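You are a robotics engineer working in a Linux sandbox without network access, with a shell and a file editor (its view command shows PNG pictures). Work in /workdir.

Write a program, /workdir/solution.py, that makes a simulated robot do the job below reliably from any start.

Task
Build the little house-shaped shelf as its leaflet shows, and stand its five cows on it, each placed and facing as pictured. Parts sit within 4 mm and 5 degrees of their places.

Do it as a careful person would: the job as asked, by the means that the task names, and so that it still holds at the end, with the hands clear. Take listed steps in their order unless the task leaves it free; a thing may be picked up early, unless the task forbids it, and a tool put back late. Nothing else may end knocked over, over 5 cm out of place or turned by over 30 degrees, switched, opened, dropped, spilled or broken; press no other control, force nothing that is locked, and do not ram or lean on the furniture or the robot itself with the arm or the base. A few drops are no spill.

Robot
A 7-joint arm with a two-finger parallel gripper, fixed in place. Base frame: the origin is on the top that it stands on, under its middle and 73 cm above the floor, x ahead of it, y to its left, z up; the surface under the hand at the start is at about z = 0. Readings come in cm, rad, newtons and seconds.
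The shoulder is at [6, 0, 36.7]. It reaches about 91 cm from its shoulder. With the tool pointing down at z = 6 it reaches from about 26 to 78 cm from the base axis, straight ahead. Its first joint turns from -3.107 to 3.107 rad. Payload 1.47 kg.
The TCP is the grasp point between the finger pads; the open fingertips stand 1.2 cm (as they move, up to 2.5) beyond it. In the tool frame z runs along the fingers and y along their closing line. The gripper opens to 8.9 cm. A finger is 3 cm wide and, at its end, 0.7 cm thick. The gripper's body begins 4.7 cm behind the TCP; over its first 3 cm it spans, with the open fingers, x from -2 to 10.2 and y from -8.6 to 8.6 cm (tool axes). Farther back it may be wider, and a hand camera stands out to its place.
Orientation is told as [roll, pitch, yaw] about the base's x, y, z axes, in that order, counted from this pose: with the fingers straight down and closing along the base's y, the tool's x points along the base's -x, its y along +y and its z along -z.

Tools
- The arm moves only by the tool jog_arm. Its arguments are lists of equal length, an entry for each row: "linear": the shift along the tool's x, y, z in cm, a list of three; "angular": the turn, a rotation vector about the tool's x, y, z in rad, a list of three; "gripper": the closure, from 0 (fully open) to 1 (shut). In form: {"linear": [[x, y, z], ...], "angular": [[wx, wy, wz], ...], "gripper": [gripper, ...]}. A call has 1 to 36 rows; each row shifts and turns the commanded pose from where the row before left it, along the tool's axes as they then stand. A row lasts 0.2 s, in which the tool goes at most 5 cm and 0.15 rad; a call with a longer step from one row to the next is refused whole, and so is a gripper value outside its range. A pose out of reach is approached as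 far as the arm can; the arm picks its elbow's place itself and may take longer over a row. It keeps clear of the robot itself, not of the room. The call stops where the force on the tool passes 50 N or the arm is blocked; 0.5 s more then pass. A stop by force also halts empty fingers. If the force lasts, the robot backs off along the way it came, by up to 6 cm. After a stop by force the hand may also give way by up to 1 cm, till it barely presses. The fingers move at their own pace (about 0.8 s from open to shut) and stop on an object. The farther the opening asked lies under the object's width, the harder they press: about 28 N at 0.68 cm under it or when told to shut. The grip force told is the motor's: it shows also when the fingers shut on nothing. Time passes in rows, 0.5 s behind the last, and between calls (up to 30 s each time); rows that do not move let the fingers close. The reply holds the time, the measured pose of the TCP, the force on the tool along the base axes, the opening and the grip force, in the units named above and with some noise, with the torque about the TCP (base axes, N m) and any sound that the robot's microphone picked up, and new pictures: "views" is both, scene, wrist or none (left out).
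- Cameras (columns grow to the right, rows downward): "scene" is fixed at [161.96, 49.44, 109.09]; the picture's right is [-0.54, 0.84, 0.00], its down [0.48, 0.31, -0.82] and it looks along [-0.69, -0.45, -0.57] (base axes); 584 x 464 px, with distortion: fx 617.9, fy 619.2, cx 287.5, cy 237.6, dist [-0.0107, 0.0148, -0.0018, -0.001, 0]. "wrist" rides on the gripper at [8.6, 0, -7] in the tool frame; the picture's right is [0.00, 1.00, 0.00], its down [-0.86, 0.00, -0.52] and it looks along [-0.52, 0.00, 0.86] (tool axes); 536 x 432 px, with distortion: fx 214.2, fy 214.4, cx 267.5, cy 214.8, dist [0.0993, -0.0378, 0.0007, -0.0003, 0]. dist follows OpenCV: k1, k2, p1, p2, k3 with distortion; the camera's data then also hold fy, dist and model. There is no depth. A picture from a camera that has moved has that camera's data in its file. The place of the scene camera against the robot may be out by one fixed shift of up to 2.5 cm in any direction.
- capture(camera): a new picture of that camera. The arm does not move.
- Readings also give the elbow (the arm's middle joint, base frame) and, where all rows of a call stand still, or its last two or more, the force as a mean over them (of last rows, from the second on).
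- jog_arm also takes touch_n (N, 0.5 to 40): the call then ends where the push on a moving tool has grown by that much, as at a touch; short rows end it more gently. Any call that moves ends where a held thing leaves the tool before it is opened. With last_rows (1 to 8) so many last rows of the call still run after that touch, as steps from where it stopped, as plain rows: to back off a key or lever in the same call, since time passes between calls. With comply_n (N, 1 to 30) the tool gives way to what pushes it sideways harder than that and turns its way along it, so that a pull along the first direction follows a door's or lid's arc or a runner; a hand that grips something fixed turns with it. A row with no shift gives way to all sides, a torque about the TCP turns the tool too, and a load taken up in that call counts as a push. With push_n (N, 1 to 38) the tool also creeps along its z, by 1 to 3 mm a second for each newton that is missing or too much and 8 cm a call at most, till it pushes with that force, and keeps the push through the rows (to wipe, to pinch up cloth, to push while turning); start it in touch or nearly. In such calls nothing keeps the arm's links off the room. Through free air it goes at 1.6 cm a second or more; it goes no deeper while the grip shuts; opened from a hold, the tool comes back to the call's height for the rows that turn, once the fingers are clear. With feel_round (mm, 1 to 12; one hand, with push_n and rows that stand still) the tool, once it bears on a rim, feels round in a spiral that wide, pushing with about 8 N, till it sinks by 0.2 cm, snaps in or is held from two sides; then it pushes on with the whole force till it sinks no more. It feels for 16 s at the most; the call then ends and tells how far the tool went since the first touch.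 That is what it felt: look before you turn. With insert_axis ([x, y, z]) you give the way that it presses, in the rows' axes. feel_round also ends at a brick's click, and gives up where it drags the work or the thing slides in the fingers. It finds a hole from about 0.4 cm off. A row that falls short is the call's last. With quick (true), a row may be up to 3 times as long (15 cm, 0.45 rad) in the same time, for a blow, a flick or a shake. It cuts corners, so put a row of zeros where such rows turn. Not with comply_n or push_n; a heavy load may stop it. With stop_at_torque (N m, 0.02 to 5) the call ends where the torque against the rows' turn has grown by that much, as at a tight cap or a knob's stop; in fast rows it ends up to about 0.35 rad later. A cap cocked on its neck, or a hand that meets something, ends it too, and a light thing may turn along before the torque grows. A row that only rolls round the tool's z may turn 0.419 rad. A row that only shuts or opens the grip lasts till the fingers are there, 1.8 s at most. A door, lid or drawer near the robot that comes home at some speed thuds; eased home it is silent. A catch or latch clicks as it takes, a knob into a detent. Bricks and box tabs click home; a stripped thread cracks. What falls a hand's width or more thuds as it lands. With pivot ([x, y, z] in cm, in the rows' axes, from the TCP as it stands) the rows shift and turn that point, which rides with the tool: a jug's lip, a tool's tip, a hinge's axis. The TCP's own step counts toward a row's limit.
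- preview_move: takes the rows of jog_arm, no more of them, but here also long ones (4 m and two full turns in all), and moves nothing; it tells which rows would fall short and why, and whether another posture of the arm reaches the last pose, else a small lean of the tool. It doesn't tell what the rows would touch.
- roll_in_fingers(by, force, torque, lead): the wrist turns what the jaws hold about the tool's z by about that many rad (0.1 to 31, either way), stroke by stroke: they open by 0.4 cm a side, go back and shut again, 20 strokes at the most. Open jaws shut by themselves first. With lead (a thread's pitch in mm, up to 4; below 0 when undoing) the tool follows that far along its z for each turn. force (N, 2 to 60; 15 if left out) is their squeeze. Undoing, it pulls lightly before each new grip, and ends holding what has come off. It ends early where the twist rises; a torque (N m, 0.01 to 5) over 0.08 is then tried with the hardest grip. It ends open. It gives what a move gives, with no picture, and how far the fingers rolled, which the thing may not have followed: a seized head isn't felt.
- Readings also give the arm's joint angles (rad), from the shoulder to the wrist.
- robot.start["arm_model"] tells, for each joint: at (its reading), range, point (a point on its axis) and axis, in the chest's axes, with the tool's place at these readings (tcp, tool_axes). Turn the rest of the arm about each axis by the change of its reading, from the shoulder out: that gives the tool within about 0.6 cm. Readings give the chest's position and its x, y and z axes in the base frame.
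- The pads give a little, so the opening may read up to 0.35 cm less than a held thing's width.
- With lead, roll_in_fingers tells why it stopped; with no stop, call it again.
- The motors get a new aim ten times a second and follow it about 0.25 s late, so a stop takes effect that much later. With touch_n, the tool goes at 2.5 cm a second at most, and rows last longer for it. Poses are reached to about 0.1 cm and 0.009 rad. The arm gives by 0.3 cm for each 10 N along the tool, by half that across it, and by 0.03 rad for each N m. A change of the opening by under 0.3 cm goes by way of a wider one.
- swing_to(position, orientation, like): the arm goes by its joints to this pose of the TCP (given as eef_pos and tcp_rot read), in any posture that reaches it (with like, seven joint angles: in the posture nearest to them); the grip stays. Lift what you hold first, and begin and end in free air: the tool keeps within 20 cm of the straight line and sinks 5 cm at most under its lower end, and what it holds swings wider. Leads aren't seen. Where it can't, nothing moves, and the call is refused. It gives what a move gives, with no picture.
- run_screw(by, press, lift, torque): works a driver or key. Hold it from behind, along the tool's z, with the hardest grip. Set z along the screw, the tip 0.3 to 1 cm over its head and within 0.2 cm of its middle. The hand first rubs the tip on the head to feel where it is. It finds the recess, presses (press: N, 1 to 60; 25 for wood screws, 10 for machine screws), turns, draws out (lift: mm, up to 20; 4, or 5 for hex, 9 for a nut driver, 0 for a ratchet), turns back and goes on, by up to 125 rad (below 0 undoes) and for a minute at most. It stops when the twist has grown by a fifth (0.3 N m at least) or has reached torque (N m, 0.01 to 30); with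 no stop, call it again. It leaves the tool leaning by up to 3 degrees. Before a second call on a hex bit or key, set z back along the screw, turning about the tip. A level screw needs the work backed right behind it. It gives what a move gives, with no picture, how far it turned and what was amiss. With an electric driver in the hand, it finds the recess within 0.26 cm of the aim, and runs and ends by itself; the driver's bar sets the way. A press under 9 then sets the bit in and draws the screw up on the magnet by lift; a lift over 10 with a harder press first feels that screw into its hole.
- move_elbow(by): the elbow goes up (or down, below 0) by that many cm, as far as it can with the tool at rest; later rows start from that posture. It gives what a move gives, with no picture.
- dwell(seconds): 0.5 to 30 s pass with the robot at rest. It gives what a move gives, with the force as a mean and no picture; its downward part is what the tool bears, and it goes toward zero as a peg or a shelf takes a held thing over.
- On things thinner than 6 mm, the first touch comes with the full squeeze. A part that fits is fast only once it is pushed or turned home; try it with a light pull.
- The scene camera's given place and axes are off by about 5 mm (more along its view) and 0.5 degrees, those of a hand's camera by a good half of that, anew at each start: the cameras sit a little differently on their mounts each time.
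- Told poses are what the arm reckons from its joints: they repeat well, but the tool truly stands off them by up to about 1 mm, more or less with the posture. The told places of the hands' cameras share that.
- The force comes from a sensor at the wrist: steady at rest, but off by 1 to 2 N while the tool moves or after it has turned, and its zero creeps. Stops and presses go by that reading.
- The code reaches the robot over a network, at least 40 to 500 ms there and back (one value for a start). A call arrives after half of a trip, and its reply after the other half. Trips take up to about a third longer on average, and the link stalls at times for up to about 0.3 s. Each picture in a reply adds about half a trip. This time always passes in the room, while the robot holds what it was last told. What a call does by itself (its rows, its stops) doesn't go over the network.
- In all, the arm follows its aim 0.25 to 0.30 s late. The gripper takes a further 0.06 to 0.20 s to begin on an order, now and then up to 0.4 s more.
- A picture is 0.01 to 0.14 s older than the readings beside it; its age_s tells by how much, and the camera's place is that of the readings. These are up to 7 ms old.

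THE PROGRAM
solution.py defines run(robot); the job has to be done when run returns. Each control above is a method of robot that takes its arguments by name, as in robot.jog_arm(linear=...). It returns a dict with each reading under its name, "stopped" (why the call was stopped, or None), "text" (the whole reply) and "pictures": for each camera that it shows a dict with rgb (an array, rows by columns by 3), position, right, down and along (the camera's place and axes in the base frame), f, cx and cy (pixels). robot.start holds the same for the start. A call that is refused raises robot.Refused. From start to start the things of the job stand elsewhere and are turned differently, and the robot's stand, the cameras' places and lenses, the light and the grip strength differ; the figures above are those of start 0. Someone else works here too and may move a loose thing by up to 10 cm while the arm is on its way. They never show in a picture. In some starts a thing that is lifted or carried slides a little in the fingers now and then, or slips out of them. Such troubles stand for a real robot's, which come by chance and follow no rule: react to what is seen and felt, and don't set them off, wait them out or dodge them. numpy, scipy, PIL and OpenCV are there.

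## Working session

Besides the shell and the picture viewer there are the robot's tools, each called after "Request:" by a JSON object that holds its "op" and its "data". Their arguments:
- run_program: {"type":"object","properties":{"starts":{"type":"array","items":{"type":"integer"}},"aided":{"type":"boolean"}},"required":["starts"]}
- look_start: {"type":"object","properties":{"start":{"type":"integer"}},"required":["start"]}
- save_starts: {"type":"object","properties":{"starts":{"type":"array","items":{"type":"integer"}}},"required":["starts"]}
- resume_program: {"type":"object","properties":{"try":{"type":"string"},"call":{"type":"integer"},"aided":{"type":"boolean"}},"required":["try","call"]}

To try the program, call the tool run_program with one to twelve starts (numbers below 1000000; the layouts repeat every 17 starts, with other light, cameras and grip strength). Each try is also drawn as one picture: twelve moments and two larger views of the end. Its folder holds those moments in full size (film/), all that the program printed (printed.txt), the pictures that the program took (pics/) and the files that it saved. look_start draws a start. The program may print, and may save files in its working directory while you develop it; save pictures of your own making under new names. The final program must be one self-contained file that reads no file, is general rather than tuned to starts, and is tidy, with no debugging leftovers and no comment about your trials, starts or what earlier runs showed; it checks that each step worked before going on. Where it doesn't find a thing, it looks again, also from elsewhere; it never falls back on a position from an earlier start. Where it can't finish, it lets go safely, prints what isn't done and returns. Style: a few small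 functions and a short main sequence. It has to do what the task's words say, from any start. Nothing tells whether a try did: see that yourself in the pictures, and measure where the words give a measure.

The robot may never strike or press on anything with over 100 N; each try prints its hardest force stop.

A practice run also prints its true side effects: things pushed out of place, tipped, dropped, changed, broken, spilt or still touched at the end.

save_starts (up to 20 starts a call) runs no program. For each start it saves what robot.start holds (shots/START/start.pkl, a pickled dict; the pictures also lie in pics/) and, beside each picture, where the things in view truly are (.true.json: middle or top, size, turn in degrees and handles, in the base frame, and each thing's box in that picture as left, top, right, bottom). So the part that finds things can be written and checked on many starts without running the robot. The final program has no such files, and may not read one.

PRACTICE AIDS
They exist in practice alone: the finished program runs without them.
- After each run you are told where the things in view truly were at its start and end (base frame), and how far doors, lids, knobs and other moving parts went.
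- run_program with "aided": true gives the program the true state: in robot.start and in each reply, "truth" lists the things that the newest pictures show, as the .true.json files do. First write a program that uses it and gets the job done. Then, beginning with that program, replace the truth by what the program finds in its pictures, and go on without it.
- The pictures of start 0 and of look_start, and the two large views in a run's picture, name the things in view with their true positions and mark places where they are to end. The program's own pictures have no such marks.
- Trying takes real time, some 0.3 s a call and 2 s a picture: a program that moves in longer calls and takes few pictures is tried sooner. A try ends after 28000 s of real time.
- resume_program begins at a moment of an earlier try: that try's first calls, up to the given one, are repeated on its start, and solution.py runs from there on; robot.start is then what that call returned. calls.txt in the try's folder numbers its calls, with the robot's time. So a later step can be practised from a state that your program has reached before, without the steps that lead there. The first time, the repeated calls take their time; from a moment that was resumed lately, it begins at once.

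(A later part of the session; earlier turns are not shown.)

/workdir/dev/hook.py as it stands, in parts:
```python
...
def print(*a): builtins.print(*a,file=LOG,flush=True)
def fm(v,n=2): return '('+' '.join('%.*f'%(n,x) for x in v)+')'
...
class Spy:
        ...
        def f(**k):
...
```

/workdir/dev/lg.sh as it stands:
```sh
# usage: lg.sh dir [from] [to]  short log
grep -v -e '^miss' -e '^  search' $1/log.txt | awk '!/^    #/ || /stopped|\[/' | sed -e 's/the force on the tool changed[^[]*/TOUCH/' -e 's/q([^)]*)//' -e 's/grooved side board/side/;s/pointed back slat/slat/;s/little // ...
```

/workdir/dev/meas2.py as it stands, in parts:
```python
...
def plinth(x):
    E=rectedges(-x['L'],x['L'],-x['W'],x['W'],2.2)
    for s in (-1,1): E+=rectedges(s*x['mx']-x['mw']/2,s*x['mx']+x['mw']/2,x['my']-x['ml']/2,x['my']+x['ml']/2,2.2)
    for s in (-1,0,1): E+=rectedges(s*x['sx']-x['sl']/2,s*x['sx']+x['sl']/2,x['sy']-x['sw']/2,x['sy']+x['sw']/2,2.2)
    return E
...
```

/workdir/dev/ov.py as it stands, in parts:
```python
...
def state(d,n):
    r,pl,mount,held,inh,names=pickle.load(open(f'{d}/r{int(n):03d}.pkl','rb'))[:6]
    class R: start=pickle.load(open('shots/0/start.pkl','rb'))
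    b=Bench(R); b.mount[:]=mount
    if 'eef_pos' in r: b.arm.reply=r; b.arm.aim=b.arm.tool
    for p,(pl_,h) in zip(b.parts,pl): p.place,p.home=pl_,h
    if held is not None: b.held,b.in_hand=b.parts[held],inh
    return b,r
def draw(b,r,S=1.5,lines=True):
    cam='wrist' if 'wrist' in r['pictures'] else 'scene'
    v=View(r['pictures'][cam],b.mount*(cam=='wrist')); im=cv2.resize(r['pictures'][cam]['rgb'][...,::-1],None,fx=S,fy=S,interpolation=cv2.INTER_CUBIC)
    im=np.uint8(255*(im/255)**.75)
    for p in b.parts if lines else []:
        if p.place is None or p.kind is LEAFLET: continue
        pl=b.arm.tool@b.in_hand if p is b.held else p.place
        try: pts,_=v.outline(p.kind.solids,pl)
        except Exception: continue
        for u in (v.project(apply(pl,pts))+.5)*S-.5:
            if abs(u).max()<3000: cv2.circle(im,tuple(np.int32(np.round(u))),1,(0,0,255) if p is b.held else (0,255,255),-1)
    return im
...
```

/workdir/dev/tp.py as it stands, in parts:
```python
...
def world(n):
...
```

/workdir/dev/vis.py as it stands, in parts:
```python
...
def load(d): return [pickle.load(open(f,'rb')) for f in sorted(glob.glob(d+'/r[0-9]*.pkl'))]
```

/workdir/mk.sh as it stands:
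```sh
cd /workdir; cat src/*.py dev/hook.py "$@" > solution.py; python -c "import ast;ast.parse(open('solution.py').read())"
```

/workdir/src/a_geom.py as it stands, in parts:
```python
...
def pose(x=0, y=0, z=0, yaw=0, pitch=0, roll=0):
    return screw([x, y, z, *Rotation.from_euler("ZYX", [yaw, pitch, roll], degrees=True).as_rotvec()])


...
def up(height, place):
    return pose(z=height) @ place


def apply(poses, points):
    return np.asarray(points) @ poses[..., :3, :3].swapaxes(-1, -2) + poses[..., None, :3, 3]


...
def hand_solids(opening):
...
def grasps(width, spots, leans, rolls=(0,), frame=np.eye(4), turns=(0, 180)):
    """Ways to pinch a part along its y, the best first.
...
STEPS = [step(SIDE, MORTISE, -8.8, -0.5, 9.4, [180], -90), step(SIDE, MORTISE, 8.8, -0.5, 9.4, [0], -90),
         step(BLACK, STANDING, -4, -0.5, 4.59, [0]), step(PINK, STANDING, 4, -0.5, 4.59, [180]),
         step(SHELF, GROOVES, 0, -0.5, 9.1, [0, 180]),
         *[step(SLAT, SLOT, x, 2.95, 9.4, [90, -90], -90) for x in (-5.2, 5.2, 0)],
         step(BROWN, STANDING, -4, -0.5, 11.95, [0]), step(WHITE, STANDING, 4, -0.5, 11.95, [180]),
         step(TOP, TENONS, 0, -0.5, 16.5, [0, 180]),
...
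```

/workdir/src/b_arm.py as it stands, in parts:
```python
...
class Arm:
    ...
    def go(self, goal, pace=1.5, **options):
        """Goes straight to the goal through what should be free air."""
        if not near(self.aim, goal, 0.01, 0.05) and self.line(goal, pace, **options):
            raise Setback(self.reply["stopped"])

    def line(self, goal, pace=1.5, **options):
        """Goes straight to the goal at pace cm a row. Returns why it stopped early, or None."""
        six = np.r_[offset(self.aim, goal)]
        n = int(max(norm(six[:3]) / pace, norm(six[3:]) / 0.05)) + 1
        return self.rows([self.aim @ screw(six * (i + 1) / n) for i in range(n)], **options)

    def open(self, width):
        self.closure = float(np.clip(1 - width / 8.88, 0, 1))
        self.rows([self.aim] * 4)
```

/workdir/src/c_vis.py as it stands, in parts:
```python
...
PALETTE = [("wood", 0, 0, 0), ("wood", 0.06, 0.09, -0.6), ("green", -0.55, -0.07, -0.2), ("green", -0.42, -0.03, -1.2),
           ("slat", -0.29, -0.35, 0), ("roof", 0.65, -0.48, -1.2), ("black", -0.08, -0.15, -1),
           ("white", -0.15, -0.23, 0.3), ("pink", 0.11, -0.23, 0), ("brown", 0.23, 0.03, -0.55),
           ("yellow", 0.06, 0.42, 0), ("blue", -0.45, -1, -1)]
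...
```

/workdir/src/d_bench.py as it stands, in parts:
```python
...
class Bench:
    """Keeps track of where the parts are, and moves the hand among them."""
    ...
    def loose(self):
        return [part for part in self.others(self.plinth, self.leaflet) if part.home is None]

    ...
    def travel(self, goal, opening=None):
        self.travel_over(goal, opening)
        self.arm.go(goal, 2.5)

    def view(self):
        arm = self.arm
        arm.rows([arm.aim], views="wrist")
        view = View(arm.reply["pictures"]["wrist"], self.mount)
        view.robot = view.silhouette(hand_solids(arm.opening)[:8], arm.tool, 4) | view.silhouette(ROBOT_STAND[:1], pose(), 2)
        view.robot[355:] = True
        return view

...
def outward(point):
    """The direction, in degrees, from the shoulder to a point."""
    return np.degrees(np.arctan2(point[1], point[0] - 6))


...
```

```bash
cd /workdir; sh dev/lg.sh runs/013_start8 | sed -n '/PLAN.*black/,$p' | grep -v -e '^#' -e 'plinth q0.9.*(-\?0.0. -\?0.0. ' -e 'plinth q1.0.*(-\?0.0. -\?0.0. ' | sed 's/check//;s/ c0.00//' | head -150
```

```text
PLAN#97 black cow : 14 g1 home
#102 black  q0.69 v0.73 (-0.01 0.05 0.01)(0.0 0.0 -0.0)
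TRUE black cow (-3.9 -0.3 23.2) -4.0 0
TRUE black cow (-3.8 -0.4 5.7) -4.0 0
push#114 to -0.10 at (-0.034 0.021 -0.044) TOUCH
TRUE black cow (-3.9 -0.3 4.6) -4.0 0
#121 black  q0.57 v0.19 (0.20 0.07 0.00)(0.2 -0.1 -2.8)
PLAN#121 pink cow : 11 g1 home
#126 pink c q0.60 v0.71 (-0.04 0.09 0.00)(0.0 0.0 1.3)
TRUE pink cow (3.9 -0.5 21.1) -4.0 0
TRUE pink cow (3.9 -0.5 5.7) -4.0 0
push#139 to -0.10 at (0.020 0.050 -0.030) TOUCH
TRUE pink cow (3.9 -0.5 4.6) -4.0 0
#145 pink c q0.89 v0.23 (-0.00 -0.16 -0.01)(0.4 -0.5 -2.8)
PLAN#145 shelf board : 4 g1 home
#152 shelf  q0.99 v0.83 (0.01 0.04 0.03)(-0.0 -0.0 0.1)
#156 shelf  q0.99 v0.52 (-0.04 -0.02 0.02)(-0.0 -0.0 -0.0)
#164 shelf  q0.98 v0.38 (-0.04 -0.01 0.00)(-0.1 -0.4 0.1)
#168 shelf  q0.98 v0.31 (-0.05 -0.01 0.01)(-0.0 -0.4 0.1)
push#173 to 4.40 at (-0.006 0.016 4.348) 
TRUE green plinth (37.0 -28.5 1.1) 0.0 0
TRUE side (8.8 -0.5 9.4) 0.0 0
TRUE side (-8.8 -0.6 9.4) 0.0 0
TRUE shelf (-0.0 -4.8 9.1) 0.0 0
TRUE black cow (-3.9 -0.4 4.6) -4.0 0
TRUE pink cow (3.9 -0.6 4.6) -4.0 0
push#175 to 2.20 at (0.000 0.005 2.233) 
TRUE shelf (-0.1 -2.7 9.1) 0.0 0
#177 plinth q0.57 v0.15 c0.68 (-0.03 0.00 -0.00)(-0.0 0.0 -0.2)
push#178 to 0.00 at (0.049 0.024 0.001) 
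TRUE shelf (-0.0 -0.5 9.1) 1.0 0
#181 plinth q0.82 v0.18 (0.02 -0.03 -0.00)(-0.0 -0.0 0.0)
#181 shelf  q0.75 v0.06 (0.00 -0.00 -0.01)(0.0 -0.1 0.2)
PLAN#181 slat : 7 g0 home
#190 slat q0.82 v0.84 (-0.04 0.00 0.02)(-0.0 -0.0 -0.1)
#194 slat q0.92 v0.50 (0.01 0.04 0.01)(-0.0 0.0 0.7)
TRUE slat (-5.2 3.9 27.3) 0.0 0
#200 slat q0.98 v0.48 (-0.01 -0.03 0.03)(-0.8 0.1 -0.1)
#200 plinth q0.57 v0.01 (0.00 0.00 -0.00)(-0.0 -0.0 -0.0)
TRUE slat (-5.2 2.9 11.9) 0.0 1
#204 slat q0.68 v0.49 (-0.00 0.00 -0.02)(0.0 -0.2 -0.1)
#204 plinth q0.86 v0.50 c0.68 (0.02 -0.06 -0.00)(0.0 0.0 0.0)
push#209 to 0.80 at (0.040 -0.036 0.915) 
push#210 to -0.10 at (0.036 -0.027 -0.039) 
TRUE slat (-5.2 2.9 9.3) 0.0 0
TRUE shelf (0.1 -0.5 9.1) 1.0 0
#213 plinth q0.71 v0.46 c0.67 (-0.01 0.02 -0.00)(0.0 0.0 0.0)
#213 slat q0.78 v0.66 (0.02 0.09 -0.08)(0.1 -0.0 0.2)
PLAN#213 slat : 9 g8 park(18 -27 1)
#220 slat q0.95 v1.00 (0.17 -0.06 0.05)(0.0 0.0 0.2)
#224 slat q0.94 v0.67 (-0.04 0.01 0.04)(0.0 0.0 -0.1)
PLAN#230 slat : 9 g0 home
#235 slat q0.88 v0.84 (-0.05 0.09 0.02)(-0.0 0.0 0.2)
#239 slat q0.89 v0.50 (-0.04 -0.01 0.01)(-0.0 -0.0 0.3)
TRUE slat (5.2 3.8 27.3) 0.0 0
#245 slat q0.89 v0.50 (-0.06 -0.06 0.00)(-1.1 0.2 -0.2)
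#245 plinth q0.57 v0.01 (-0.03 0.00 -0.00)(0.0 0.0 -0.0)
TRUE slat (5.2 2.9 11.9) 0.0 1
#249 slat q0.64 v0.52 (0.03 0.11 -0.71)(-6.0 0.2 0.2)
#249 plinth q0.83 v0.46 c0.52 (0.04 0.02 -0.00)(0.0 -0.0 0.1)
push#254 to 0.80 at (0.009 0.008 0.928) TOUCH
push#255 to -0.10 at (0.006 0.028 0.928) TOUCH
SETBACK the slat is stuck short of its place
TRUE side (8.8 -0.6 9.4) 0.0 0
TRUE side (-8.8 -0.5 9.4) 0.0 0
PLAN#265 slat : 9 g1 home
#269 slat q0.98 v0.87 (0.00 0.05 0.02)(-0.0 0.0 -0.1)
#273 slat q0.98 v0.52 (-0.03 -0.01 0.01)(-0.0 -0.0 -0.0)
TRUE slat (5.2 3.7 27.3) 0.0 0
#279 slat q0.91 v0.50 (0.00 -0.08 0.02)(-1.1 0.1 0.1)
#279 plinth q0.00 v0.00 (0.00 -0.00 -0.00)(0.0 0.0 0.0)
TRUE slat (5.2 2.7 12.0) 0.0 1
#283 slat q0.81 v0.53 (0.01 -0.50 0.14)(5.6 0.5 0.1)
push#288 to 0.80 at (-0.019 -0.052 1.826) TOUCH
TRUE side (8.8 -0.5 9.4) 0.0 0
TRUE side (-8.8 -0.6 9.4) 0.0 0
TRUE slat (5.1 3.3 11.2) 0.0 4
#290 slat q0.71 v0.52 (-0.01 0.12 0.06)(0.1 0.2 -0.0)
#290 plinth q0.88 v0.42 c0.53 (-0.00 -0.05 -0.00)(0.0 0.0 0.0)
push#295 to 0.80 at (-0.041 -0.013 1.900) TOUCH
TRUE green plinth (37.0 -28.4 1.1) 0.0 0
TRUE side (8.8 -0.4 9.4) 0.0 0
TRUE side (-8.8 -0.5 9.4) 0.0 0
TRUE slat (-5.2 3.0 9.3) 0.0 0
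TRUE slat (5.1 3.1 11.1) 0.0 4
TRUE shelf (0.0 -0.4 9.1) 1.0 0
TRUE black cow (-3.9 -0.3 4.6) -4.0 0
TRUE pink cow (3.9 -0.5 4.6) -4.0 0
#297 slat q0.69 v0.51 (-0.02 0.05 -0.00)(-0.5 -0.2 -0.3)
push#302 to 0.80 at (-0.064 -0.069 1.923) TOUCH
TRUE slat (5.3 3.2 11.1) 0.0 5
#304 slat q0.77 v0.52 (0.01 0.12 0.04)(-0.3 -0.9 -0.0)
push#309 to 0.80 at (0.022 0.093 1.932) TOUCH
TRUE side (8.7 -0.4 9.4) 0.0 0
TRUE slat (5.1 3.0 11.1) 0.0 3
#311 slat q0.79 v0.53 (-0.02 0.02 -0.04)(-0.6 0.6 -0.3)
push#313 to 0.80 at (-0.091 -0.014 1.898) TOUCH
TRUE slat (5.2 2.9 11.2) 0.0 3
#315 slat q0.70 v0.51 (0.02 -0.01 -0.12)(-1.3 -0.1 0.2)
#315 plinth q0.89 v0.41 c0.53 (-0.03 0.02 -0.00)(0.0 0.0 -0.2)
push#318 to 0.80 at (0.071 0.004 1.782) TOUCH
TRUE slat (5.3 3.0 11.3) 0.0 2
TRUE shelf (0.0 -0.4 9.1) 0.0 0
#320 slat q0.82 v0.50 (0.01 0.23 -0.03)(-3.1 -0.1 0.1)
push#325 to 0.80 at (-0.019 0.037 1.621) TOUCH
TRUE slat (5.1 2.9 11.3) 0.0 2
#327 slat q0.76 v0.40 (-0.01 -0.01 -0.00)(0.3 0.1 -0.1)
push#332 to 0.80 at (-0.072 -0.077 1.767) TOUCH
TRUE slat (5.1 2.8 11.3) 0.0 1
#334 slat q0.73 v0.52 (-0.03 -0.04 -0.03)(0.2 -0.0 -0.1)
push#339 to 0.80 at (0.122 0.040 1.700) TOUCH
TRUE slat (5.3 2.9 11.4) 0.0 1
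#341 slat q0.82 v0.52 (0.02 0.02 0.03)(0.5 -0.1 0.2)
#341 plinth q0.88 v0.42 c0.52 (-0.00 0.03 -0.00)(0.0 0.0 0.2)
push#346 to 0.80 at (-0.058 0.047 0.808) 
push#347 to -0.10 at (-0.022 0.031 0.060) TOUCH
TRUE slat (5.2 3.1 9.3) 0.0 0
TRUE shelf (-0.1 -0.4 9.1) 0.0 0
#350 slat q0.80 v0.67 (-0.02 0.06 -0.03)(0.3 0.0 0.4)
PLAN#350 slat : 8 g9 park(18 -27 1)
TRUE slat (5.1 3.1 9.3) 0.0 0
#357 slat q0.83 v0.80 (0.17 -0.05 0.02)(-0.0 -0.0 -0.1)
#361 slat q0.85 v0.44 (-0.02 -0.02 0.01)(-0.0 -0.0 -0.1)
PLAN#373 slat : 8 g0 home
#377 slat q0.87 v0.84 (0.02 0.00 0.02)(-0.0 -0.0 0.1)
#381 slat q0.92 v0.50 (-0.06 0.03 0.01)(-0.0 -0.0 0.1)
TRUE slat (-0.1 3.9 29.4) 0.0 0
#387 slat q0.89 v0.50 (-0.05 -0.06 -0.00)(-1.4 0.1 -0.3)
#387 plinth q0.00 v0.00 (0.00 -0.00 0.00)(-0.0 0.0 -0.0)
TRUE slat (-0.1 2.9 11.9) 0.0 1
#391 slat q0.68 v0.50 (0.02 0.09 -0.05)(1.7 -0.3 -0.1)
#391 plinth q0.85 v0.26 c0.44 (0.06 -0.03 -0.00)(-0.0 0.0 0.3)
push#396 to 0.80 at (0.040 0.021 1.558) TOUCH
TRUE side (-8.8 -0.4 9.4) 0.0 0
TRUE slat (5.2 3.0 9.3) 0.0 0
TRUE slat (-0.0 2.8 11.6) 0.0 0
#398 slat q0.69 v0.50 (-0.02 -0.06 -0.07)(-0.2 0.2 -0.1)
#398 plinth q0.77 v0.24 c0.41 (-0.01 0.00 -0.00)(-0.0 0.0 0.0)
push#403 to 0.80 at (0.049 0.055 1.485) TOUCH
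TRUE slat (-0.0 2.8 11.6) 1.0 0
#405 slat q0.82 v0.50 (0.00 -0.04 -0.03)(0.0 -0.2 -0.3)
#405 plinth q0.89 v0.25 c0.41 (0.00 -0.02 -0.00)(-0.0 0.0 -0.0)
push#410 to 0.80 at (0.048 -0.077 1.499) TOUCH
TRUE side (-8.8 -0.5 9.4) 0.0 0
TRUE slat (0.1 2.8 11.6) 1.0 0
#412 slat q0.70 v0.50 (-0.01 -0.01 0.01)(0.1 0.2 -0.1)
#412 plinth q0.75 v0.25 c0.44 (0.00 0.03 -0.00)(-0.0 0.0 -0.3)
push#417 to 0.80 at (-0.031 0.094 0.858) 
push#418 to -0.10 at (-0.032 0.125 -0.096) 
TRUE slat (-0.0 3.2 9.3) 0.0 1
```

```bash
cd /workdir; sh dev/lg.sh runs/013_start8 | sed -n '/PLAN.*brown/,$p' | grep -v -e '^#' -e 'plinth q0.9.*(-\?0.0. -\?0.0. ' -e 'TRUE s[ih]' -e 'TRUE [bp][li]' | sed 's/check//;s/ c0.00//' | head -70; grep -h 'search pink' runs/013_start10/log.txt; python - <<'EOF'
import pickle
r=pickle.load(open('/workdir/runs/013_start2/r106.pkl','rb'))[0]
print([t for t in r['truth'] if 'black' in t['name']])
EOF
```

```text
PLAN#433 brown cow : 12 g4 park(34 -10 2)
#439 brown  q0.70 v0.64 (0.22 0.20 0.00)(0.0 -0.0 -5.3)
PLAN#451 brown cow : 12 g3 home
#460 brown  q0.67 v0.66 (-0.05 0.11 0.00)(0.0 -0.0 -1.1)
TRUE brown cow (-3.9 -0.4 23.4) -4.0 1
TRUE brown cow (-3.9 -0.4 13.0) -5.0 1
push#474 to -0.10 at (-0.017 -0.040 0.009) 
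TRUE brown cow (-3.9 -0.4 12.0) -5.0 0
#481 brown  q0.57 v0.19 (0.17 -0.01 -0.01)(0.1 0.3 -4.4)
push#492 to -0.10 at (0.002 0.009 -0.001) TOUCH
TRUE brown cow (-4.1 -0.4 12.0) -4.0 0
#499 brown  q0.79 v0.21 (-0.02 -0.03 0.01)(-0.2 0.1 -3.5)
PLAN#499 white cow : 13 g0 park(26 -6 2)
#504 white  q0.62 v1.00 (-0.05 0.01 0.00)(-0.0 0.0 0.9)
PLAN#514 white cow : 13 g19 home
#521 white  q0.64 v1.00 (-0.02 0.02 0.00)(-0.0 -0.0 -1.8)
TRUE white cow (4.0 -0.4 21.4) 3.0 2
TRUE white cow (4.0 -0.4 12.9) 3.0 2
push#533 to -0.10 at (-0.041 -0.056 0.020) TOUCH
TRUE white cow (4.0 -0.4 12.0) 2.0 0
#540 white  q0.82 v0.22 (-0.06 -0.01 -0.01)(0.1 -0.5 1.7)
PLAN#540 top board : 3 g1 home
#545 top bo q1.00 v0.73 (-0.00 -0.10 0.06)(0.0 -0.0 -0.3)
#549 top bo q0.99 v0.50 (-0.61 -0.12 0.00)(0.0 -0.0 0.0)
TRUE slotted top board (0.6 -0.4 21.0) 0.0 0
#554 top bo q0.99 v0.48 (-0.00 -0.01 0.02)(-0.0 -0.0 0.0)
#554 plinth q0.00 v0.00 (-0.00 -0.00 -0.00)(-0.0 0.0 0.0)
SETBACK as the top board now sits in the fingers, the hand does not fit into the house
PLAN#561 top board : 3 g3 home
#565 top bo q1.00 v1.00 (-0.05 -0.00 0.01)(0.0 -0.0 0.1)
#569 top bo q0.99 v0.74 (-0.01 -0.06 0.04)(0.0 -0.0 -0.2)
TRUE slotted top board (0.1 -0.3 21.0) 0.0 0
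#574 top bo q0.99 v0.74 (0.02 0.00 -0.01)(0.2 -0.0 -0.1)
#574 plinth q0.00 v0.00 (-0.00 -0.00 -0.00)(-0.0 0.0 0.0)
TRUE slotted top board (0.1 -0.4 19.7) 0.0 0
#577 top bo q1.00 v0.74 (0.01 0.01 0.01)(0.2 -0.1 -0.1)
#577 plinth q0.00 v0.00 (-0.00 -0.00 -0.00)(-0.0 0.0 0.0)
push#582 to 1.10 at (0.021 0.013 1.200) 
push#583 to -0.10 at (0.072 0.003 0.020) 
TRUE slotted top board (0.0 -0.4 16.5) 0.0 0
TRUE white cow (3.9 -0.4 12.0) 2.0 0
#586 plinth q0.00 v0.00 (-0.00 -0.00 -0.00)(-0.0 0.0 0.0)
#586 top bo q0.80 v0.83 (-0.05 0.03 0.00)(0.2 -0.0 0.1)
PLAN#586 yellow cow : 10 g0 home
#592 yellow q0.66 v1.00 (-0.00 0.12 0.00)(-0.0 -0.0 -0.0)
TRUE yellow cow (0.1 -0.4 23.9) -1.0 0
#600 plinth q0.00 v0.00 (-0.00 -0.00 -0.00)(-0.0 0.0 0.0)
TRUE yellow cow (0.1 -0.3 20.5) -1.0 0
#603 plinth q0.00 v0.00 (-0.00 -0.00 -0.00)(-0.0 0.0 0.0)
push#604 to -0.10 at (0.031 0.036 -0.044) 
TRUE yellow cow (0.2 -0.4 19.4) -2.0 0
#610 yellow q0.84 v0.23 (0.12 -0.16 -0.00)(0.2 0.4 -1.5)
PLAN#610 roof : 2 g0 home
#614 roof q0.97 v1.00 (-0.06 -0.06 -0.07)(0.0 -0.0 -0.1)
#618 roof q1.00 v0.77 (-0.10 -0.01 0.07)(0.0 -0.0 0.2)
TRUE gable roof (0.1 -0.3 29.1) 0.0 0
#622 roof q0.95 v0.78 (0.02 0.03 -0.03)(0.2 -0.4 -0.1)
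#622 plinth q0.00 v0.00 (0.00 0.00 -0.00)(-0.0 0.0 -0.0)
TRUE gable roof (0.1 -0.3 24.9) 0.0 0
#625 roof q0.94 v0.79 (0.06 0.04 -0.04)(0.3 -0.4 -0.2)
#625 plinth q0.00 v0.00 (0.00 0.00 -0.00)(-0.0 0.0 -0.0)
push#630 to 0.60 at (-0.009 0.004 0.642) 
push#631 to -0.10 at (0.023 -0.019 -0.029) 
TRUE gable roof (0.0 -0.4 22.6) 0.0 0
TRUE yellow cow (0.1 -0.5 19.4) -2.0 0
#634 plinth q0.00 v0.00 (0.00 0.00 -0.00)(-0.0 0.0 -0.0)
#634 roof q0.99 v1.00 (-0.01 0.01 -0.16)(0.0 -0.4 0.0)
  search pink cow q0.73 v1.00 c0.00 (67.74 -49.15 2.38)(-0.0 -0.0 123.0)
[{'name': 'little black cow', 'centre': [33.4, -34.9, 1.3], 'size': [5.3, 2.9, 4.8], 'yaw': -6.0, 'tilt': 85, 'foot_top_z': [-0.4, 2.9]}]
```

```bash
cd /workdir; cat > dev/e6.py <<'EOF'
def _run(robot):
    b=Bench(robot); arm=b.arm
    tr=robot.start['truth']; cows=[t for t in tr if t['name'].endswith('cow')]
    L=[t for t in tr if 'green pl' in t['name']][0]; b.plinth.place=pose(*L['centre'][:2],0,L['yaw'])
    c=min(cows,key=lambda t:norm(t['centre'])); name=c['name']
    def T():
        b.view(); t=[t for t in arm.reply['truth'] if t['name']==name]; return t[0] if t else None
    p0=np.array(c['centre'])
    for i in range(14):
        g=grasps(2,[(-0.4 if i else 0.6,-2.0)],[0])[0 if np.cos(np.radians(c['yaw']-outward(c['centre'])))<0 else 1]
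        tool=pose(*c['centre'][:2],2.39,c['yaw'])@g.tool
        b.travel(up(7,tool),4); arm.line(tool,.5,touch_n=6); arm.open(0); w=arm.reply['width']
        if i==0: print('EARS',w); arm.open(4); arm.go(up(7,tool)); c=T(); continue
        try:
            arm.go(up(3,tool),.6); arm.go(up(12,tool),2.5); arm.go(pose(yaw=25)@up(12,tool),2.5); arm.go(up(8,tool),2.5)
            t=T(); print('LIFT',i,w,arm.reply['width'],fm(np.array(t['centre'])-c['centre']-(0,0,8),1),t['yaw']-c['yaw'],t['tilt'])
            arm.go(up(3,tool)); arm.line(tool,.4,touch_n=4)
        except Setback as e: print('SLIP',i,fm(arm.tool[:3,3]-tool[:3,3],1))
        arm.open(4); arm.go(up(7,arm.aim)); c=T(); print('AT',c)
        if c is None or c['tilt']>10:
            cows=[t for t in cows if t['name']!=name]; c=min(cows,key=lambda t:norm(t['centre'])); name=c['name']; arm.go(up(10,arm.aim))
EOF
sh mk.sh dev/e6.py
```

```text
(no output)
```

Request:
{"op": "run_program", "data": {"starts": [0,1,3,7], "aided": true}}

```text
start 0: the program ran to its end; ended at 369 s after 186 calls; force stops 0; side effects: none; picture: runs/014_start0/film.png
truly, at the start (base frame, cm): green plinth middle [35.0, -32.1, 1.1], turned -176.0 degrees; grooved side board middle [65.0, -19.9, 1.7], turned 108.0 degrees; grooved side board middle [56.4, -22.6, 1.7], turned 108.0 degrees; pointed back slat middle [16.3, -21.3, 1.3], turned -157.0 degrees; pointed back slat middle [10.1, -23.9, 1.3], turned -157.0 degrees; pointed back slat middle [3.9, -26.5, 1.3], turned -157.0 degrees; sliding shelf board middle [41.1, -13.5, 0.5], turned 135.0 degrees; slotted top board middle [65.2, -46.3, 0.5], turned 46.0 degrees; gable roof middle [7.1, -43.2, 5.6], turned -170.0 degrees; little black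 cow middle [51.0, -39.6, 2.4], turned -162.0 degrees; little pink cow middle [50.0, -46.3, 2.4], turned 62.0 degrees; little brown cow middle [28.4, -41.9, 2.4], turned 98.0 degrees; little white cow middle [27.0, -16.3, 2.4], turned -102.0 degrees; little yellow cow middle [38.5, -41.6, 2.4], turned 15.0 degrees; cow shelf leaflet middle [32.9, -60.8, 13.3], turned 180.0 degrees; pine batten frame middle [10.0, -23.6, 0.5], turned -157.0 degrees
truly, at the end (base frame, cm): green plinth middle [35.0, -32.1, 1.1], turned -176.0 degrees; grooved side board middle [65.0, -19.9, 1.7], turned 108.0 degrees; grooved side board middle [56.4, -22.6, 1.7], turned 108.0 degrees; pointed back slat middle [16.3, -21.3, 1.3], turned -157.0 degrees; pointed back slat middle [10.1, -23.9, 1.3], turned -157.0 degrees; pointed back slat middle [3.9, -26.5, 1.3], turned -157.0 degrees; sliding shelf board middle [41.1, -13.5, 0.5], turned 135.0 degrees; slotted top board middle [65.2, -46.3, 0.5], turned 46.0 degrees; gable roof middle [7.1, -43.2, 5.6], turned -170.0 degrees; little black cow middle [51.0, -39.6, 2.4], turned -162.0 degrees; little pink cow middle [50.0, -46.3, 2.4], turned 62.0 degrees; little brown cow middle [27.6, -42.0, 2.4], turned 98.0 degrees; little white cow middle [35.9, -10.3, 1.9], turned 173.0 degrees; little yellow cow middle [38.5, -41.6, 2.4], turned 15.0 degrees; cow shelf leaflet middle [32.9, -60.8, 13.3], turned 180.0 degrees; pine batten frame middle [10.0, -23.6, 0.5], turned -157.0 degrees

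start 1: the program ran to its end; ended at 400 s after 190 calls; force stops 0; side effects: none; picture: runs/014_start1/film.png
truly, at the start (base frame, cm): green plinth middle [35.3, -31.2, 1.1], turned 178.0 degrees; grooved side board middle [62.3, -15.1, 1.7], turned 101.0 degrees; grooved side board middle [53.5, -16.8, 1.7], turned 101.0 degrees; pointed back slat middle [13.4, -26.2, 1.3], turned 159.0 degrees; pointed back slat middle [7.1, -23.8, 1.3], turned 159.0 degrees; pointed back slat middle [0.9, -21.4, 1.3], turned 159.0 degrees; sliding shelf board middle [33.7, -10.2, 0.5], turned 146.0 degrees; slotted top board middle [67.3, -35.2, 0.5], turned 163.0 degrees; gable roof middle [8.7, -45.4, 5.6], turned -179.0 degrees; little black cow middle [51.5, -39.6, 2.4], turned 62.0 degrees; little pink cow middle [60.2, -46.5, 2.4], turned -165.0 degrees; little brown cow middle [40.1, -22.3, 2.4], turned 7.0 degrees; little white cow middle [35.7, -44.7, 2.4], turned 109.0 degrees; little yellow cow middle [44.3, -43.5, 2.4], turned 170.0 degrees; cow shelf leaflet middle [35.1, -60.3, 13.3], turned -179.0 degrees; pine batten frame middle [7.2, -23.5, 0.5], turned 159.0 degrees
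truly, at the end (base frame, cm): green plinth middle [35.3, -31.2, 1.1], turned 178.0 degrees; grooved side board middle [62.3, -15.1, 1.7], turned 101.0 degrees; grooved side board middle [53.5, -16.8, 1.7], turned 101.0 degrees; pointed back slat middle [13.4, -26.2, 1.3], turned 159.0 degrees; pointed back slat middle [7.1, -23.8, 1.3], turned 159.0 degrees; pointed back slat middle [0.9, -21.4, 1.3], turned 159.0 degrees; sliding shelf board middle [33.7, -10.2, 0.5], turned 146.0 degrees; slotted top board middle [67.3, -35.2, 0.5], turned 163.0 degrees; gable roof middle [8.7, -45.4, 5.6], turned -179.0 degrees; little black cow middle [51.5, -39.6, 2.4], turned 62.0 degrees; little pink cow middle [60.2, -46.5, 2.4], turned -165.0 degrees; little brown cow middle [27.9, -24.3, 1.5], turned -152.0 degrees; little white cow middle [27.9, -40.9, 2.4], turned 117.0 degrees; little yellow cow middle [44.3, -43.5, 2.4], turned 170.0 degrees; cow shelf leaflet middle [35.1, -60.3, 13.3], turned -179.0 degrees; pine batten frame middle [7.2, -23.5, 0.5], turned 159.0 degrees

start 3: the program ran to its end; ended at 345 s after 190 calls; force stops 0; side effects: none; picture: runs/014_start3/film.png
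truly, at the start (base frame, cm): green plinth middle [44.6, -27.3, 1.1], turned -177.0 degrees; grooved side board middle [77.6, -17.1, 1.7], turned 103.0 degrees; grooved side board middle [68.8, -19.2, 1.7], turned 103.0 degrees; pointed back slat middle [25.3, -17.7, 1.3], turned -178.0 degrees; pointed back slat middle [18.6, -18.0, 1.3], turned -178.0 degrees; pointed back slat middle [11.9, -18.2, 1.3], turned -178.0 degrees; sliding shelf board middle [55.8, -6.7, 0.5], turned 88.0 degrees; slotted top board middle [74.9, -36.4, 0.5], turned -180.0 degrees; gable roof middle [20.7, -37.4, 5.6], turned -179.0 degrees; little black cow middle [38.1, -3.8, 2.4], turned -32.0 degrees; little pink cow middle [70.6, -45.5, 2.4], turned -150.0 degrees; little brown cow middle [36.5, -17.6, 2.4], turned -145.0 degrees; little white cow middle [37.3, -38.7, 2.4], turned 110.0 degrees; little yellow cow middle [46.3, -39.2, 2.4], turned 1.0 degrees; cow shelf leaflet middle [43.7, -53.9, 13.3], turned -179.0 degrees; pine batten frame middle [18.6, -17.7, 0.5], turned -178.0 degrees
truly, at the end (base frame, cm): green plinth middle [44.6, -27.3, 1.1], turned -177.0 degrees; grooved side board middle [77.6, -17.1, 1.7], turned 103.0 degrees; grooved side board middle [68.8, -19.2, 1.7], turned 103.0 degrees; pointed back slat middle [25.3, -17.7, 1.3], turned -178.0 degrees; pointed back slat middle [18.6, -18.0, 1.3], turned -178.0 degrees; pointed back slat middle [11.9, -18.2, 1.3], turned -178.0 degrees; sliding shelf board middle [55.8, -6.7, 0.5], turned 88.0 degrees; slotted top board middle [74.9, -36.4, 0.5], turned -180.0 degrees; gable roof middle [20.7, -37.4, 5.6], turned -179.0 degrees; little black cow middle [38.1, -4.3, 2.4], turned -33.0 degrees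; little pink cow middle [70.6, -45.5, 2.4], turned -150.0 degrees; little brown cow middle [36.5, -17.6, 2.4], turned -145.0 degrees; little white cow middle [37.3, -38.7, 2.4], turned 110.0 degrees; little yellow cow middle [46.3, -39.2, 2.4], turned 1.0 degrees; pine batten frame middle [18.6, -17.7, 0.5], turned -178.0 degrees; pine batten frame middle [73.2, -18.0, 0.5], turned -167.0 degrees

start 7: the program ran to its end; ended at 481 s after 225 calls; force stops 0; side effects: none; picture: runs/014_start7/film.png
truly, at the start (base frame, cm): green plinth middle [28.6, -31.0, 1.1], turned -94.0 degrees; grooved side board middle [26.6, -4.1, 1.7], turned 174.0 degrees; grooved side board middle [25.7, -13.1, 1.7], turned 174.0 degrees; pointed back slat middle [28.4, -49.5, 1.3], turned -106.0 degrees; pointed back slat middle [26.5, -56.0, 1.3], turned -106.0 degrees; pointed back slat middle [24.6, -62.4, 1.3], turned -106.0 degrees; sliding shelf board middle [12.7, -32.0, 0.5], turned 74.0 degrees; slotted top board middle [42.3, -6.0, 0.5], turned -94.0 degrees; gable roof middle [42.6, -60.5, 5.6], turned -89.0 degrees; little black cow middle [40.4, -32.4, 2.4], turned 36.0 degrees; little pink cow middle [40.1, -20.7, 2.4], turned 8.0 degrees; little brown cow middle [54.2, -55.2, 2.4], turned 57.0 degrees; little white cow middle [50.7, 0.5, 2.4], turned -62.0 degrees; little yellow cow middle [21.8, 8.4, 2.4], turned -170.0 degrees; pine batten frame middle [26.2, -55.9, 0.5], turned -106.0 degrees; cow shelf leaflet middle [58.1, -29.1, 13.3], turned -90.0 degrees
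truly, at the end (base frame, cm): green plinth middle [28.6, -31.0, 1.1], turned -94.0 degrees; grooved side board middle [26.6, -4.1, 1.7], turned 174.0 degrees; grooved side board middle [25.7, -13.1, 1.7], turned 174.0 degrees; pointed back slat middle [28.4, -49.5, 1.3], turned -106.0 degrees; pointed back slat middle [26.5, -56.0, 1.3], turned -106.0 degrees; pointed back slat middle [24.6, -62.4, 1.3], turned -106.0 degrees; sliding shelf board middle [12.7, -32.0, 0.5], turned 74.0 degrees; slotted top board middle [42.3, -6.0, 0.5], turned -94.0 degrees; gable roof middle [42.6, -60.5, 5.6], turned -89.0 degrees; little black cow middle [40.4, -32.4, 2.4], turned 36.0 degrees; little pink cow middle [40.1, -20.7, 2.4], turned 8.0 degrees; little brown cow middle [54.2, -55.2, 2.4], turned 57.0 degrees; little white cow middle [50.7, 0.5, 2.4], turned -62.0 degrees; little yellow cow middle [24.8, 12.5, 1.2], turned -122.0 degrees; cow shelf leaflet middle [58.1, -29.1, 13.3], turned -90.0 degrees; pine batten frame middle [26.0, -8.6, 0.5], turned -96.0 degrees
```

```bash
cd /workdir; for s in 0 1 3 7; do echo == $s; grep -A9 -E '^SLIP' runs/014_start$s/log.txt | grep ^AT | cut -c1-130;  grep -E '^(EARS|LIFT|SLIP)' runs/014_start$s/log.txt; done
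```

```text
== 0
AT {'name': 'little white cow', 'centre': [35.9, -10.3, 1.9], 'size': [5.3, 2.9, 4.8], 'yaw': 173.0, 'tilt': 96, 'foot_top_z': [0.
EARS 2.88
LIFT 1 2.08 2.08 (0.0 0.0 0.0) 0.0 0
LIFT 2 2.04 2.04 (0.0 0.0 0.0) 0.0 0
SLIP 3 (-0.1 0.0 11.9)
LIFT 4 2.04 2.04 (-0.1 0.0 0.0) 0.0 0
LIFT 5 2.08 2.08 (-0.1 0.1 0.0) 0.0 0
LIFT 6 2.04 2.04 (-0.1 0.0 0.1) 0.0 0
LIFT 7 2.04 2.04 (-0.1 0.0 0.1) 0.0 0
LIFT 8 2.04 2.04 (-0.1 0.0 -0.2) 0.0 8
LIFT 9 2.08 2.08 (-0.1 0.0 0.0) 0.0 0
LIFT 10 2.04 2.04 (-0.1 0.1 0.1) 0.0 0
LIFT 11 2.04 2.04 (-0.1 0.1 0.1) 0.0 0
LIFT 12 2.04 2.04 (-0.1 0.0 0.1) 0.0 0
LIFT 13 2.08 2.08 (-0.1 0.1 0.0) 0.0 0
== 1
AT {'name': 'little brown cow', 'centre': [27.9, -24.3, 1.5], 'size': [5.3, 2.9, 4.8], 'yaw': -152.0, 'tilt': 126, 'foot_top_z': [
EARS 2.88
LIFT 1 2.08 2.08 (-0.1 0.1 -0.1) 0.0 4
SLIP 2 (0.0 -0.0 8.0)
LIFT 3 0.0 0.0 (-8.2 3.9 -8.0) 8.0 0
LIFT 4 2.08 2.08 (0.0 0.1 0.0) 0.0 0
LIFT 5 2.04 2.04 (0.1 0.0 0.0) 0.0 0
LIFT 6 2.08 2.08 (0.0 0.1 -0.1) 0.0 3
LIFT 7 2.04 2.04 (0.0 0.1 0.0) 0.0 0
LIFT 8 2.08 2.08 (0.0 0.0 0.1) 0.0 0
LIFT 9 2.08 2.08 (0.1 0.1 0.0) 0.0 0
LIFT 10 2.08 2.08 (0.0 0.1 -0.1) 0.0 3
LIFT 11 2.04 2.04 (0.0 0.0 0.0) 0.0 0
LIFT 12 2.04 2.04 (0.0 0.1 -0.2) 0.0 5
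LIFT 13 2.04 2.04 (0.0 0.0 0.0) 0.0 0
== 3
EARS 2.88
LIFT 1 2.04 2.04 (0.0 0.0 0.0) 1.0 0
LIFT 2 2.09 2.09 (0.0 -0.1 0.0) 0.0 0
LIFT 3 2.04 2.04 (0.0 0.0 0.0) 0.0 0
LIFT 4 2.09 2.09 (-0.1 0.0 0.0) 0.0 0
LIFT 5 2.09 2.09 (0.0 0.0 0.0) 0.0 0
LIFT 6 2.04 2.04 (0.0 0.0 0.0) 0.0 0
LIFT 7 2.09 2.09 (0.0 0.0 0.0) 0.0 0
LIFT 8 2.09 2.09 (0.1 -0.1 0.0) 0.0 0
LIFT 9 2.04 2.04 (0.0 -0.1 0.1) 0.0 0
LIFT 10 2.09 2.09 (0.0 0.0 0.1) 0.0 0
LIFT 11 2.09 2.09 (-0.1 0.0 0.0) 0.0 0
LIFT 12 2.04 2.04 (0.0 0.0 0.0) 0.0 0
LIFT 13 2.09 2.09 (0.0 -0.1 0.0) 0.0 0
== 7
AT {'name': 'little yellow cow', 'centre': [24.8, 12.5, 1.2], 'size': [5.3, 2.9, 4.8], 'yaw': -122.0, 'tilt': 89, 'foot_top_z': [-
EARS 2.04
LIFT 1 2.04 2.04 (-0.1 0.0 0.0) 0.0 0
LIFT 2 2.04 2.04 (0.0 0.0 0.0) 0.0 0
LIFT 3 2.08 2.08 (0.0 0.0 0.1) 0.0 0
LIFT 4 2.08 2.08 (0.0 0.1 0.0) 0.0 0
LIFT 5 2.04 2.04 (0.0 0.0 0.1) 0.0 0
LIFT 6 2.04 2.08 (0.0 0.1 0.0) 0.0 2
LIFT 7 2.08 2.08 (0.0 0.1 0.0) 0.0 0
LIFT 8 2.08 2.08 (0.0 0.0 0.1) 0.0 0
LIFT 9 2.08 2.08 (0.0 0.1 0.0) 0.0 0
LIFT 10 2.08 2.08 (0.0 0.0 0.1) 0.0 0
LIFT 11 2.04 2.04 (0.0 0.0 0.0) 0.0 0
SLIP 12 (0.0 -0.0 11.9)
LIFT 13 2.08 2.08 (0.0 0.0 0.0) 0.0 0
```

```bash
cd /workdir; cat > /tmp/g.py <<'EOF'
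__name__='x'
exec(open('dev/tp.py').read())
b=world(8)
def build(n):
    for s in STEPS[:n]:
        if any(p.home is s.homes[0] for p in b.parts): continue
        p=[p for p in b.loose() if p.kind is s.kind][0]; p.home=s.homes[0]; p.place=b.plinth.place@p.home
for n in (3,9):
    build(n); s=STEPS[n]; print(s.kind.name)
    house=np.vstack([apply(m.home,m.kind.skin) for m in b.house()]); faces=[ConvexHull(x).equations for x in hand_solids(2.7)]
    for z in (-.95,-1.3,-1.7,-2.0):
        o=[]
        for roll in (0,8,10,12,14,16):
            res=[]
            for lean in range(0,40,4):
              for turn in (0,180):
               for back in (0,.4):
                x=1.4-.3/np.cos(np.radians(lean))-(1.82-z)*np.tan(np.radians(lean))-back
                if x<-.7: continue
                g=grasps(2,[(x,z)],[lean+.01],[-roll],turns=[turn],frame=pose())[0]
                T=s.homes[0]@pose(0,0.56,-1.92)@pose(roll=-roll)@pose(0,-.56,1.92)@pose(roll=roll)@g.tool
                P=apply(inv(T),house); P=P[(abs(P[:,1])<8)]
                res.append((min((f[:,:3]@P.T+f[:,3:]).max(0).min() for f in faces),lean,turn,x))
            o.append('r%d %.2f l%d t%d x%.1f'%(roll,*max(res)))
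        print(z,' | '.join(o))
EOF
python /tmp/g.py
```

```text
pink cow
-0.95 r0 0.00 l0 t0 x0.7 | r8 0.48 l16 t0 x-0.1 | r10 0.92 l12 t0 x0.1 | r12 1.31 l8 t0 x0.3 | r14 1.31 l8 t0 x0.3 | r16 1.31 l8 t0 x0.3
-1.3 r0 -0.06 l16 t180 x-0.2 | r8 0.46 l16 t0 x-0.2 | r10 0.86 l4 t0 x0.5 | r12 1.09 l8 t0 x0.3 | r14 1.12 l8 t0 x0.3 | r16 1.16 l8 t0 x0.3
-1.7 r0 -0.05 l16 t180 x-0.3 | r8 0.41 l16 t0 x-0.3 | r10 0.82 l12 t0 x-0.1 | r12 0.84 l12 t0 x-0.1 | r14 0.86 l12 t0 x-0.1 | r16 0.90 l12 t0 x-0.1
-2.0 r0 -0.06 l16 t180 x-0.4 | r8 0.37 l16 t0 x-0.4 | r10 0.68 l16 t0 x-0.4 | r12 0.69 l16 t0 x-0.4 | r14 0.72 l16 t0 x-0.4 | r16 0.72 l16 t0 x-0.4
white cow
-0.95 r0 -0.42 l24 t0 x-0.2 | r8 0.18 l32 t0 x-0.7 | r10 0.40 l32 t0 x-0.7 | r12 0.57 l28 t0 x-0.4 | r14 0.77 l24 t0 x-0.2 | r16 0.83 l20 t0 x0.1
-1.3 r0 -0.62 l24 t0 x-0.3 | r8 -0.15 l28 t0 x-0.6 | r10 0.05 l28 t0 x-0.6 | r12 0.29 l28 t0 x-0.6 | r14 0.52 l28 t0 x-0.6 | r16 0.59 l24 t0 x-0.3
-1.7 r0 -0.87 l20 t0 x-0.2 | r8 -0.51 l24 t0 x-0.5 | r10 -0.30 l24 t0 x-0.5 | r12 -0.08 l24 t0 x-0.5 | r14 0.15 l24 t0 x-0.5 | r16 0.34 l24 t0 x-0.5
-2.0 r0 -0.94 l20 t180 x-0.3 | r8 -0.74 l24 t0 x-0.6 | r10 -0.53 l24 t180 x-0.6 | r12 -0.31 l24 t0 x-0.6 | r14 -0.10 l24 t0 x-0.6 | r16 0.07 l24 t0 x-0.6
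```

```bash
cd /workdir; ls runs/013_start8/r4[6-8]*; python dev/ov.py v/a.png 013s8:473-,481,249,283
```

```text
runs/013_start8/r460.pkl
runs/013_start8/r469.pkl
runs/013_start8/r473.pkl
runs/013_start8/r481.pkl
```

View /workdir/v/a.png

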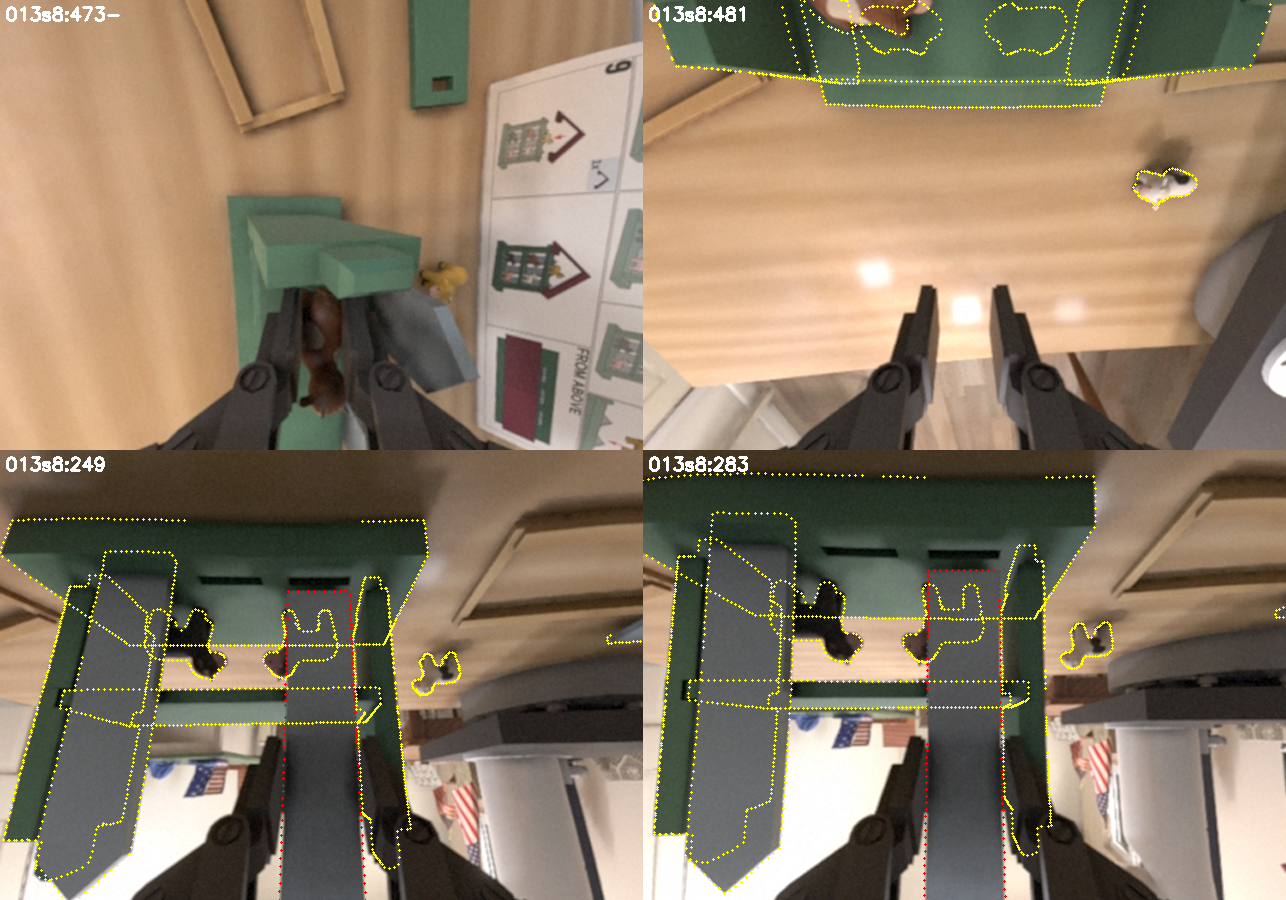

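```bash
cd /workdir; cat > dev/lab.py <<'EOF'
# lab.py out dir:n[:x0,y0,w] ...  picture + labels
import sys; A=sys.argv[1:]; __name__='x'
exec(open('dev/ov.py').read()); ims=[]
COL=dict(wood=(90,140,190),green=(0,140,0),slat=(255,160,60),roof=(60,0,160),black=(0,0,0),white=(255,255,255),pink=(255,0,255),brown=(0,40,100),yellow=(0,220,220),blue=(255,0,0))
for a in A[1:]:
    d,n,*c=a.split(':'); b,r=state('runs/'+d.replace('s','_start'),n); b.arm.rows=lambda *a,**k:None; v=b.view()
    x,y,w=map(int,c[0].split(',')) if c else (0,0,536); S=(slice(y,y+w*2//3),slice(x,x+w))
    C=np.uint8([COL[e[0]] for e in PALETTE])
    ims.append(np.vstack([cv2.resize(i[S],(480,320),interpolation=0) for i in (np.uint8(255*(r['pictures']['wrist']['rgb'][...,::-1]/255)**.7),C[v.label])]))
cv2.imwrite(A[0],np.hstack(ims))
EOF
python dev/lab.py v/a.png 013s8:249:180,60,150 013s8:283:180,60,150 013s8:391:180,60,150 012s13:148
```

```text
(no output)
```

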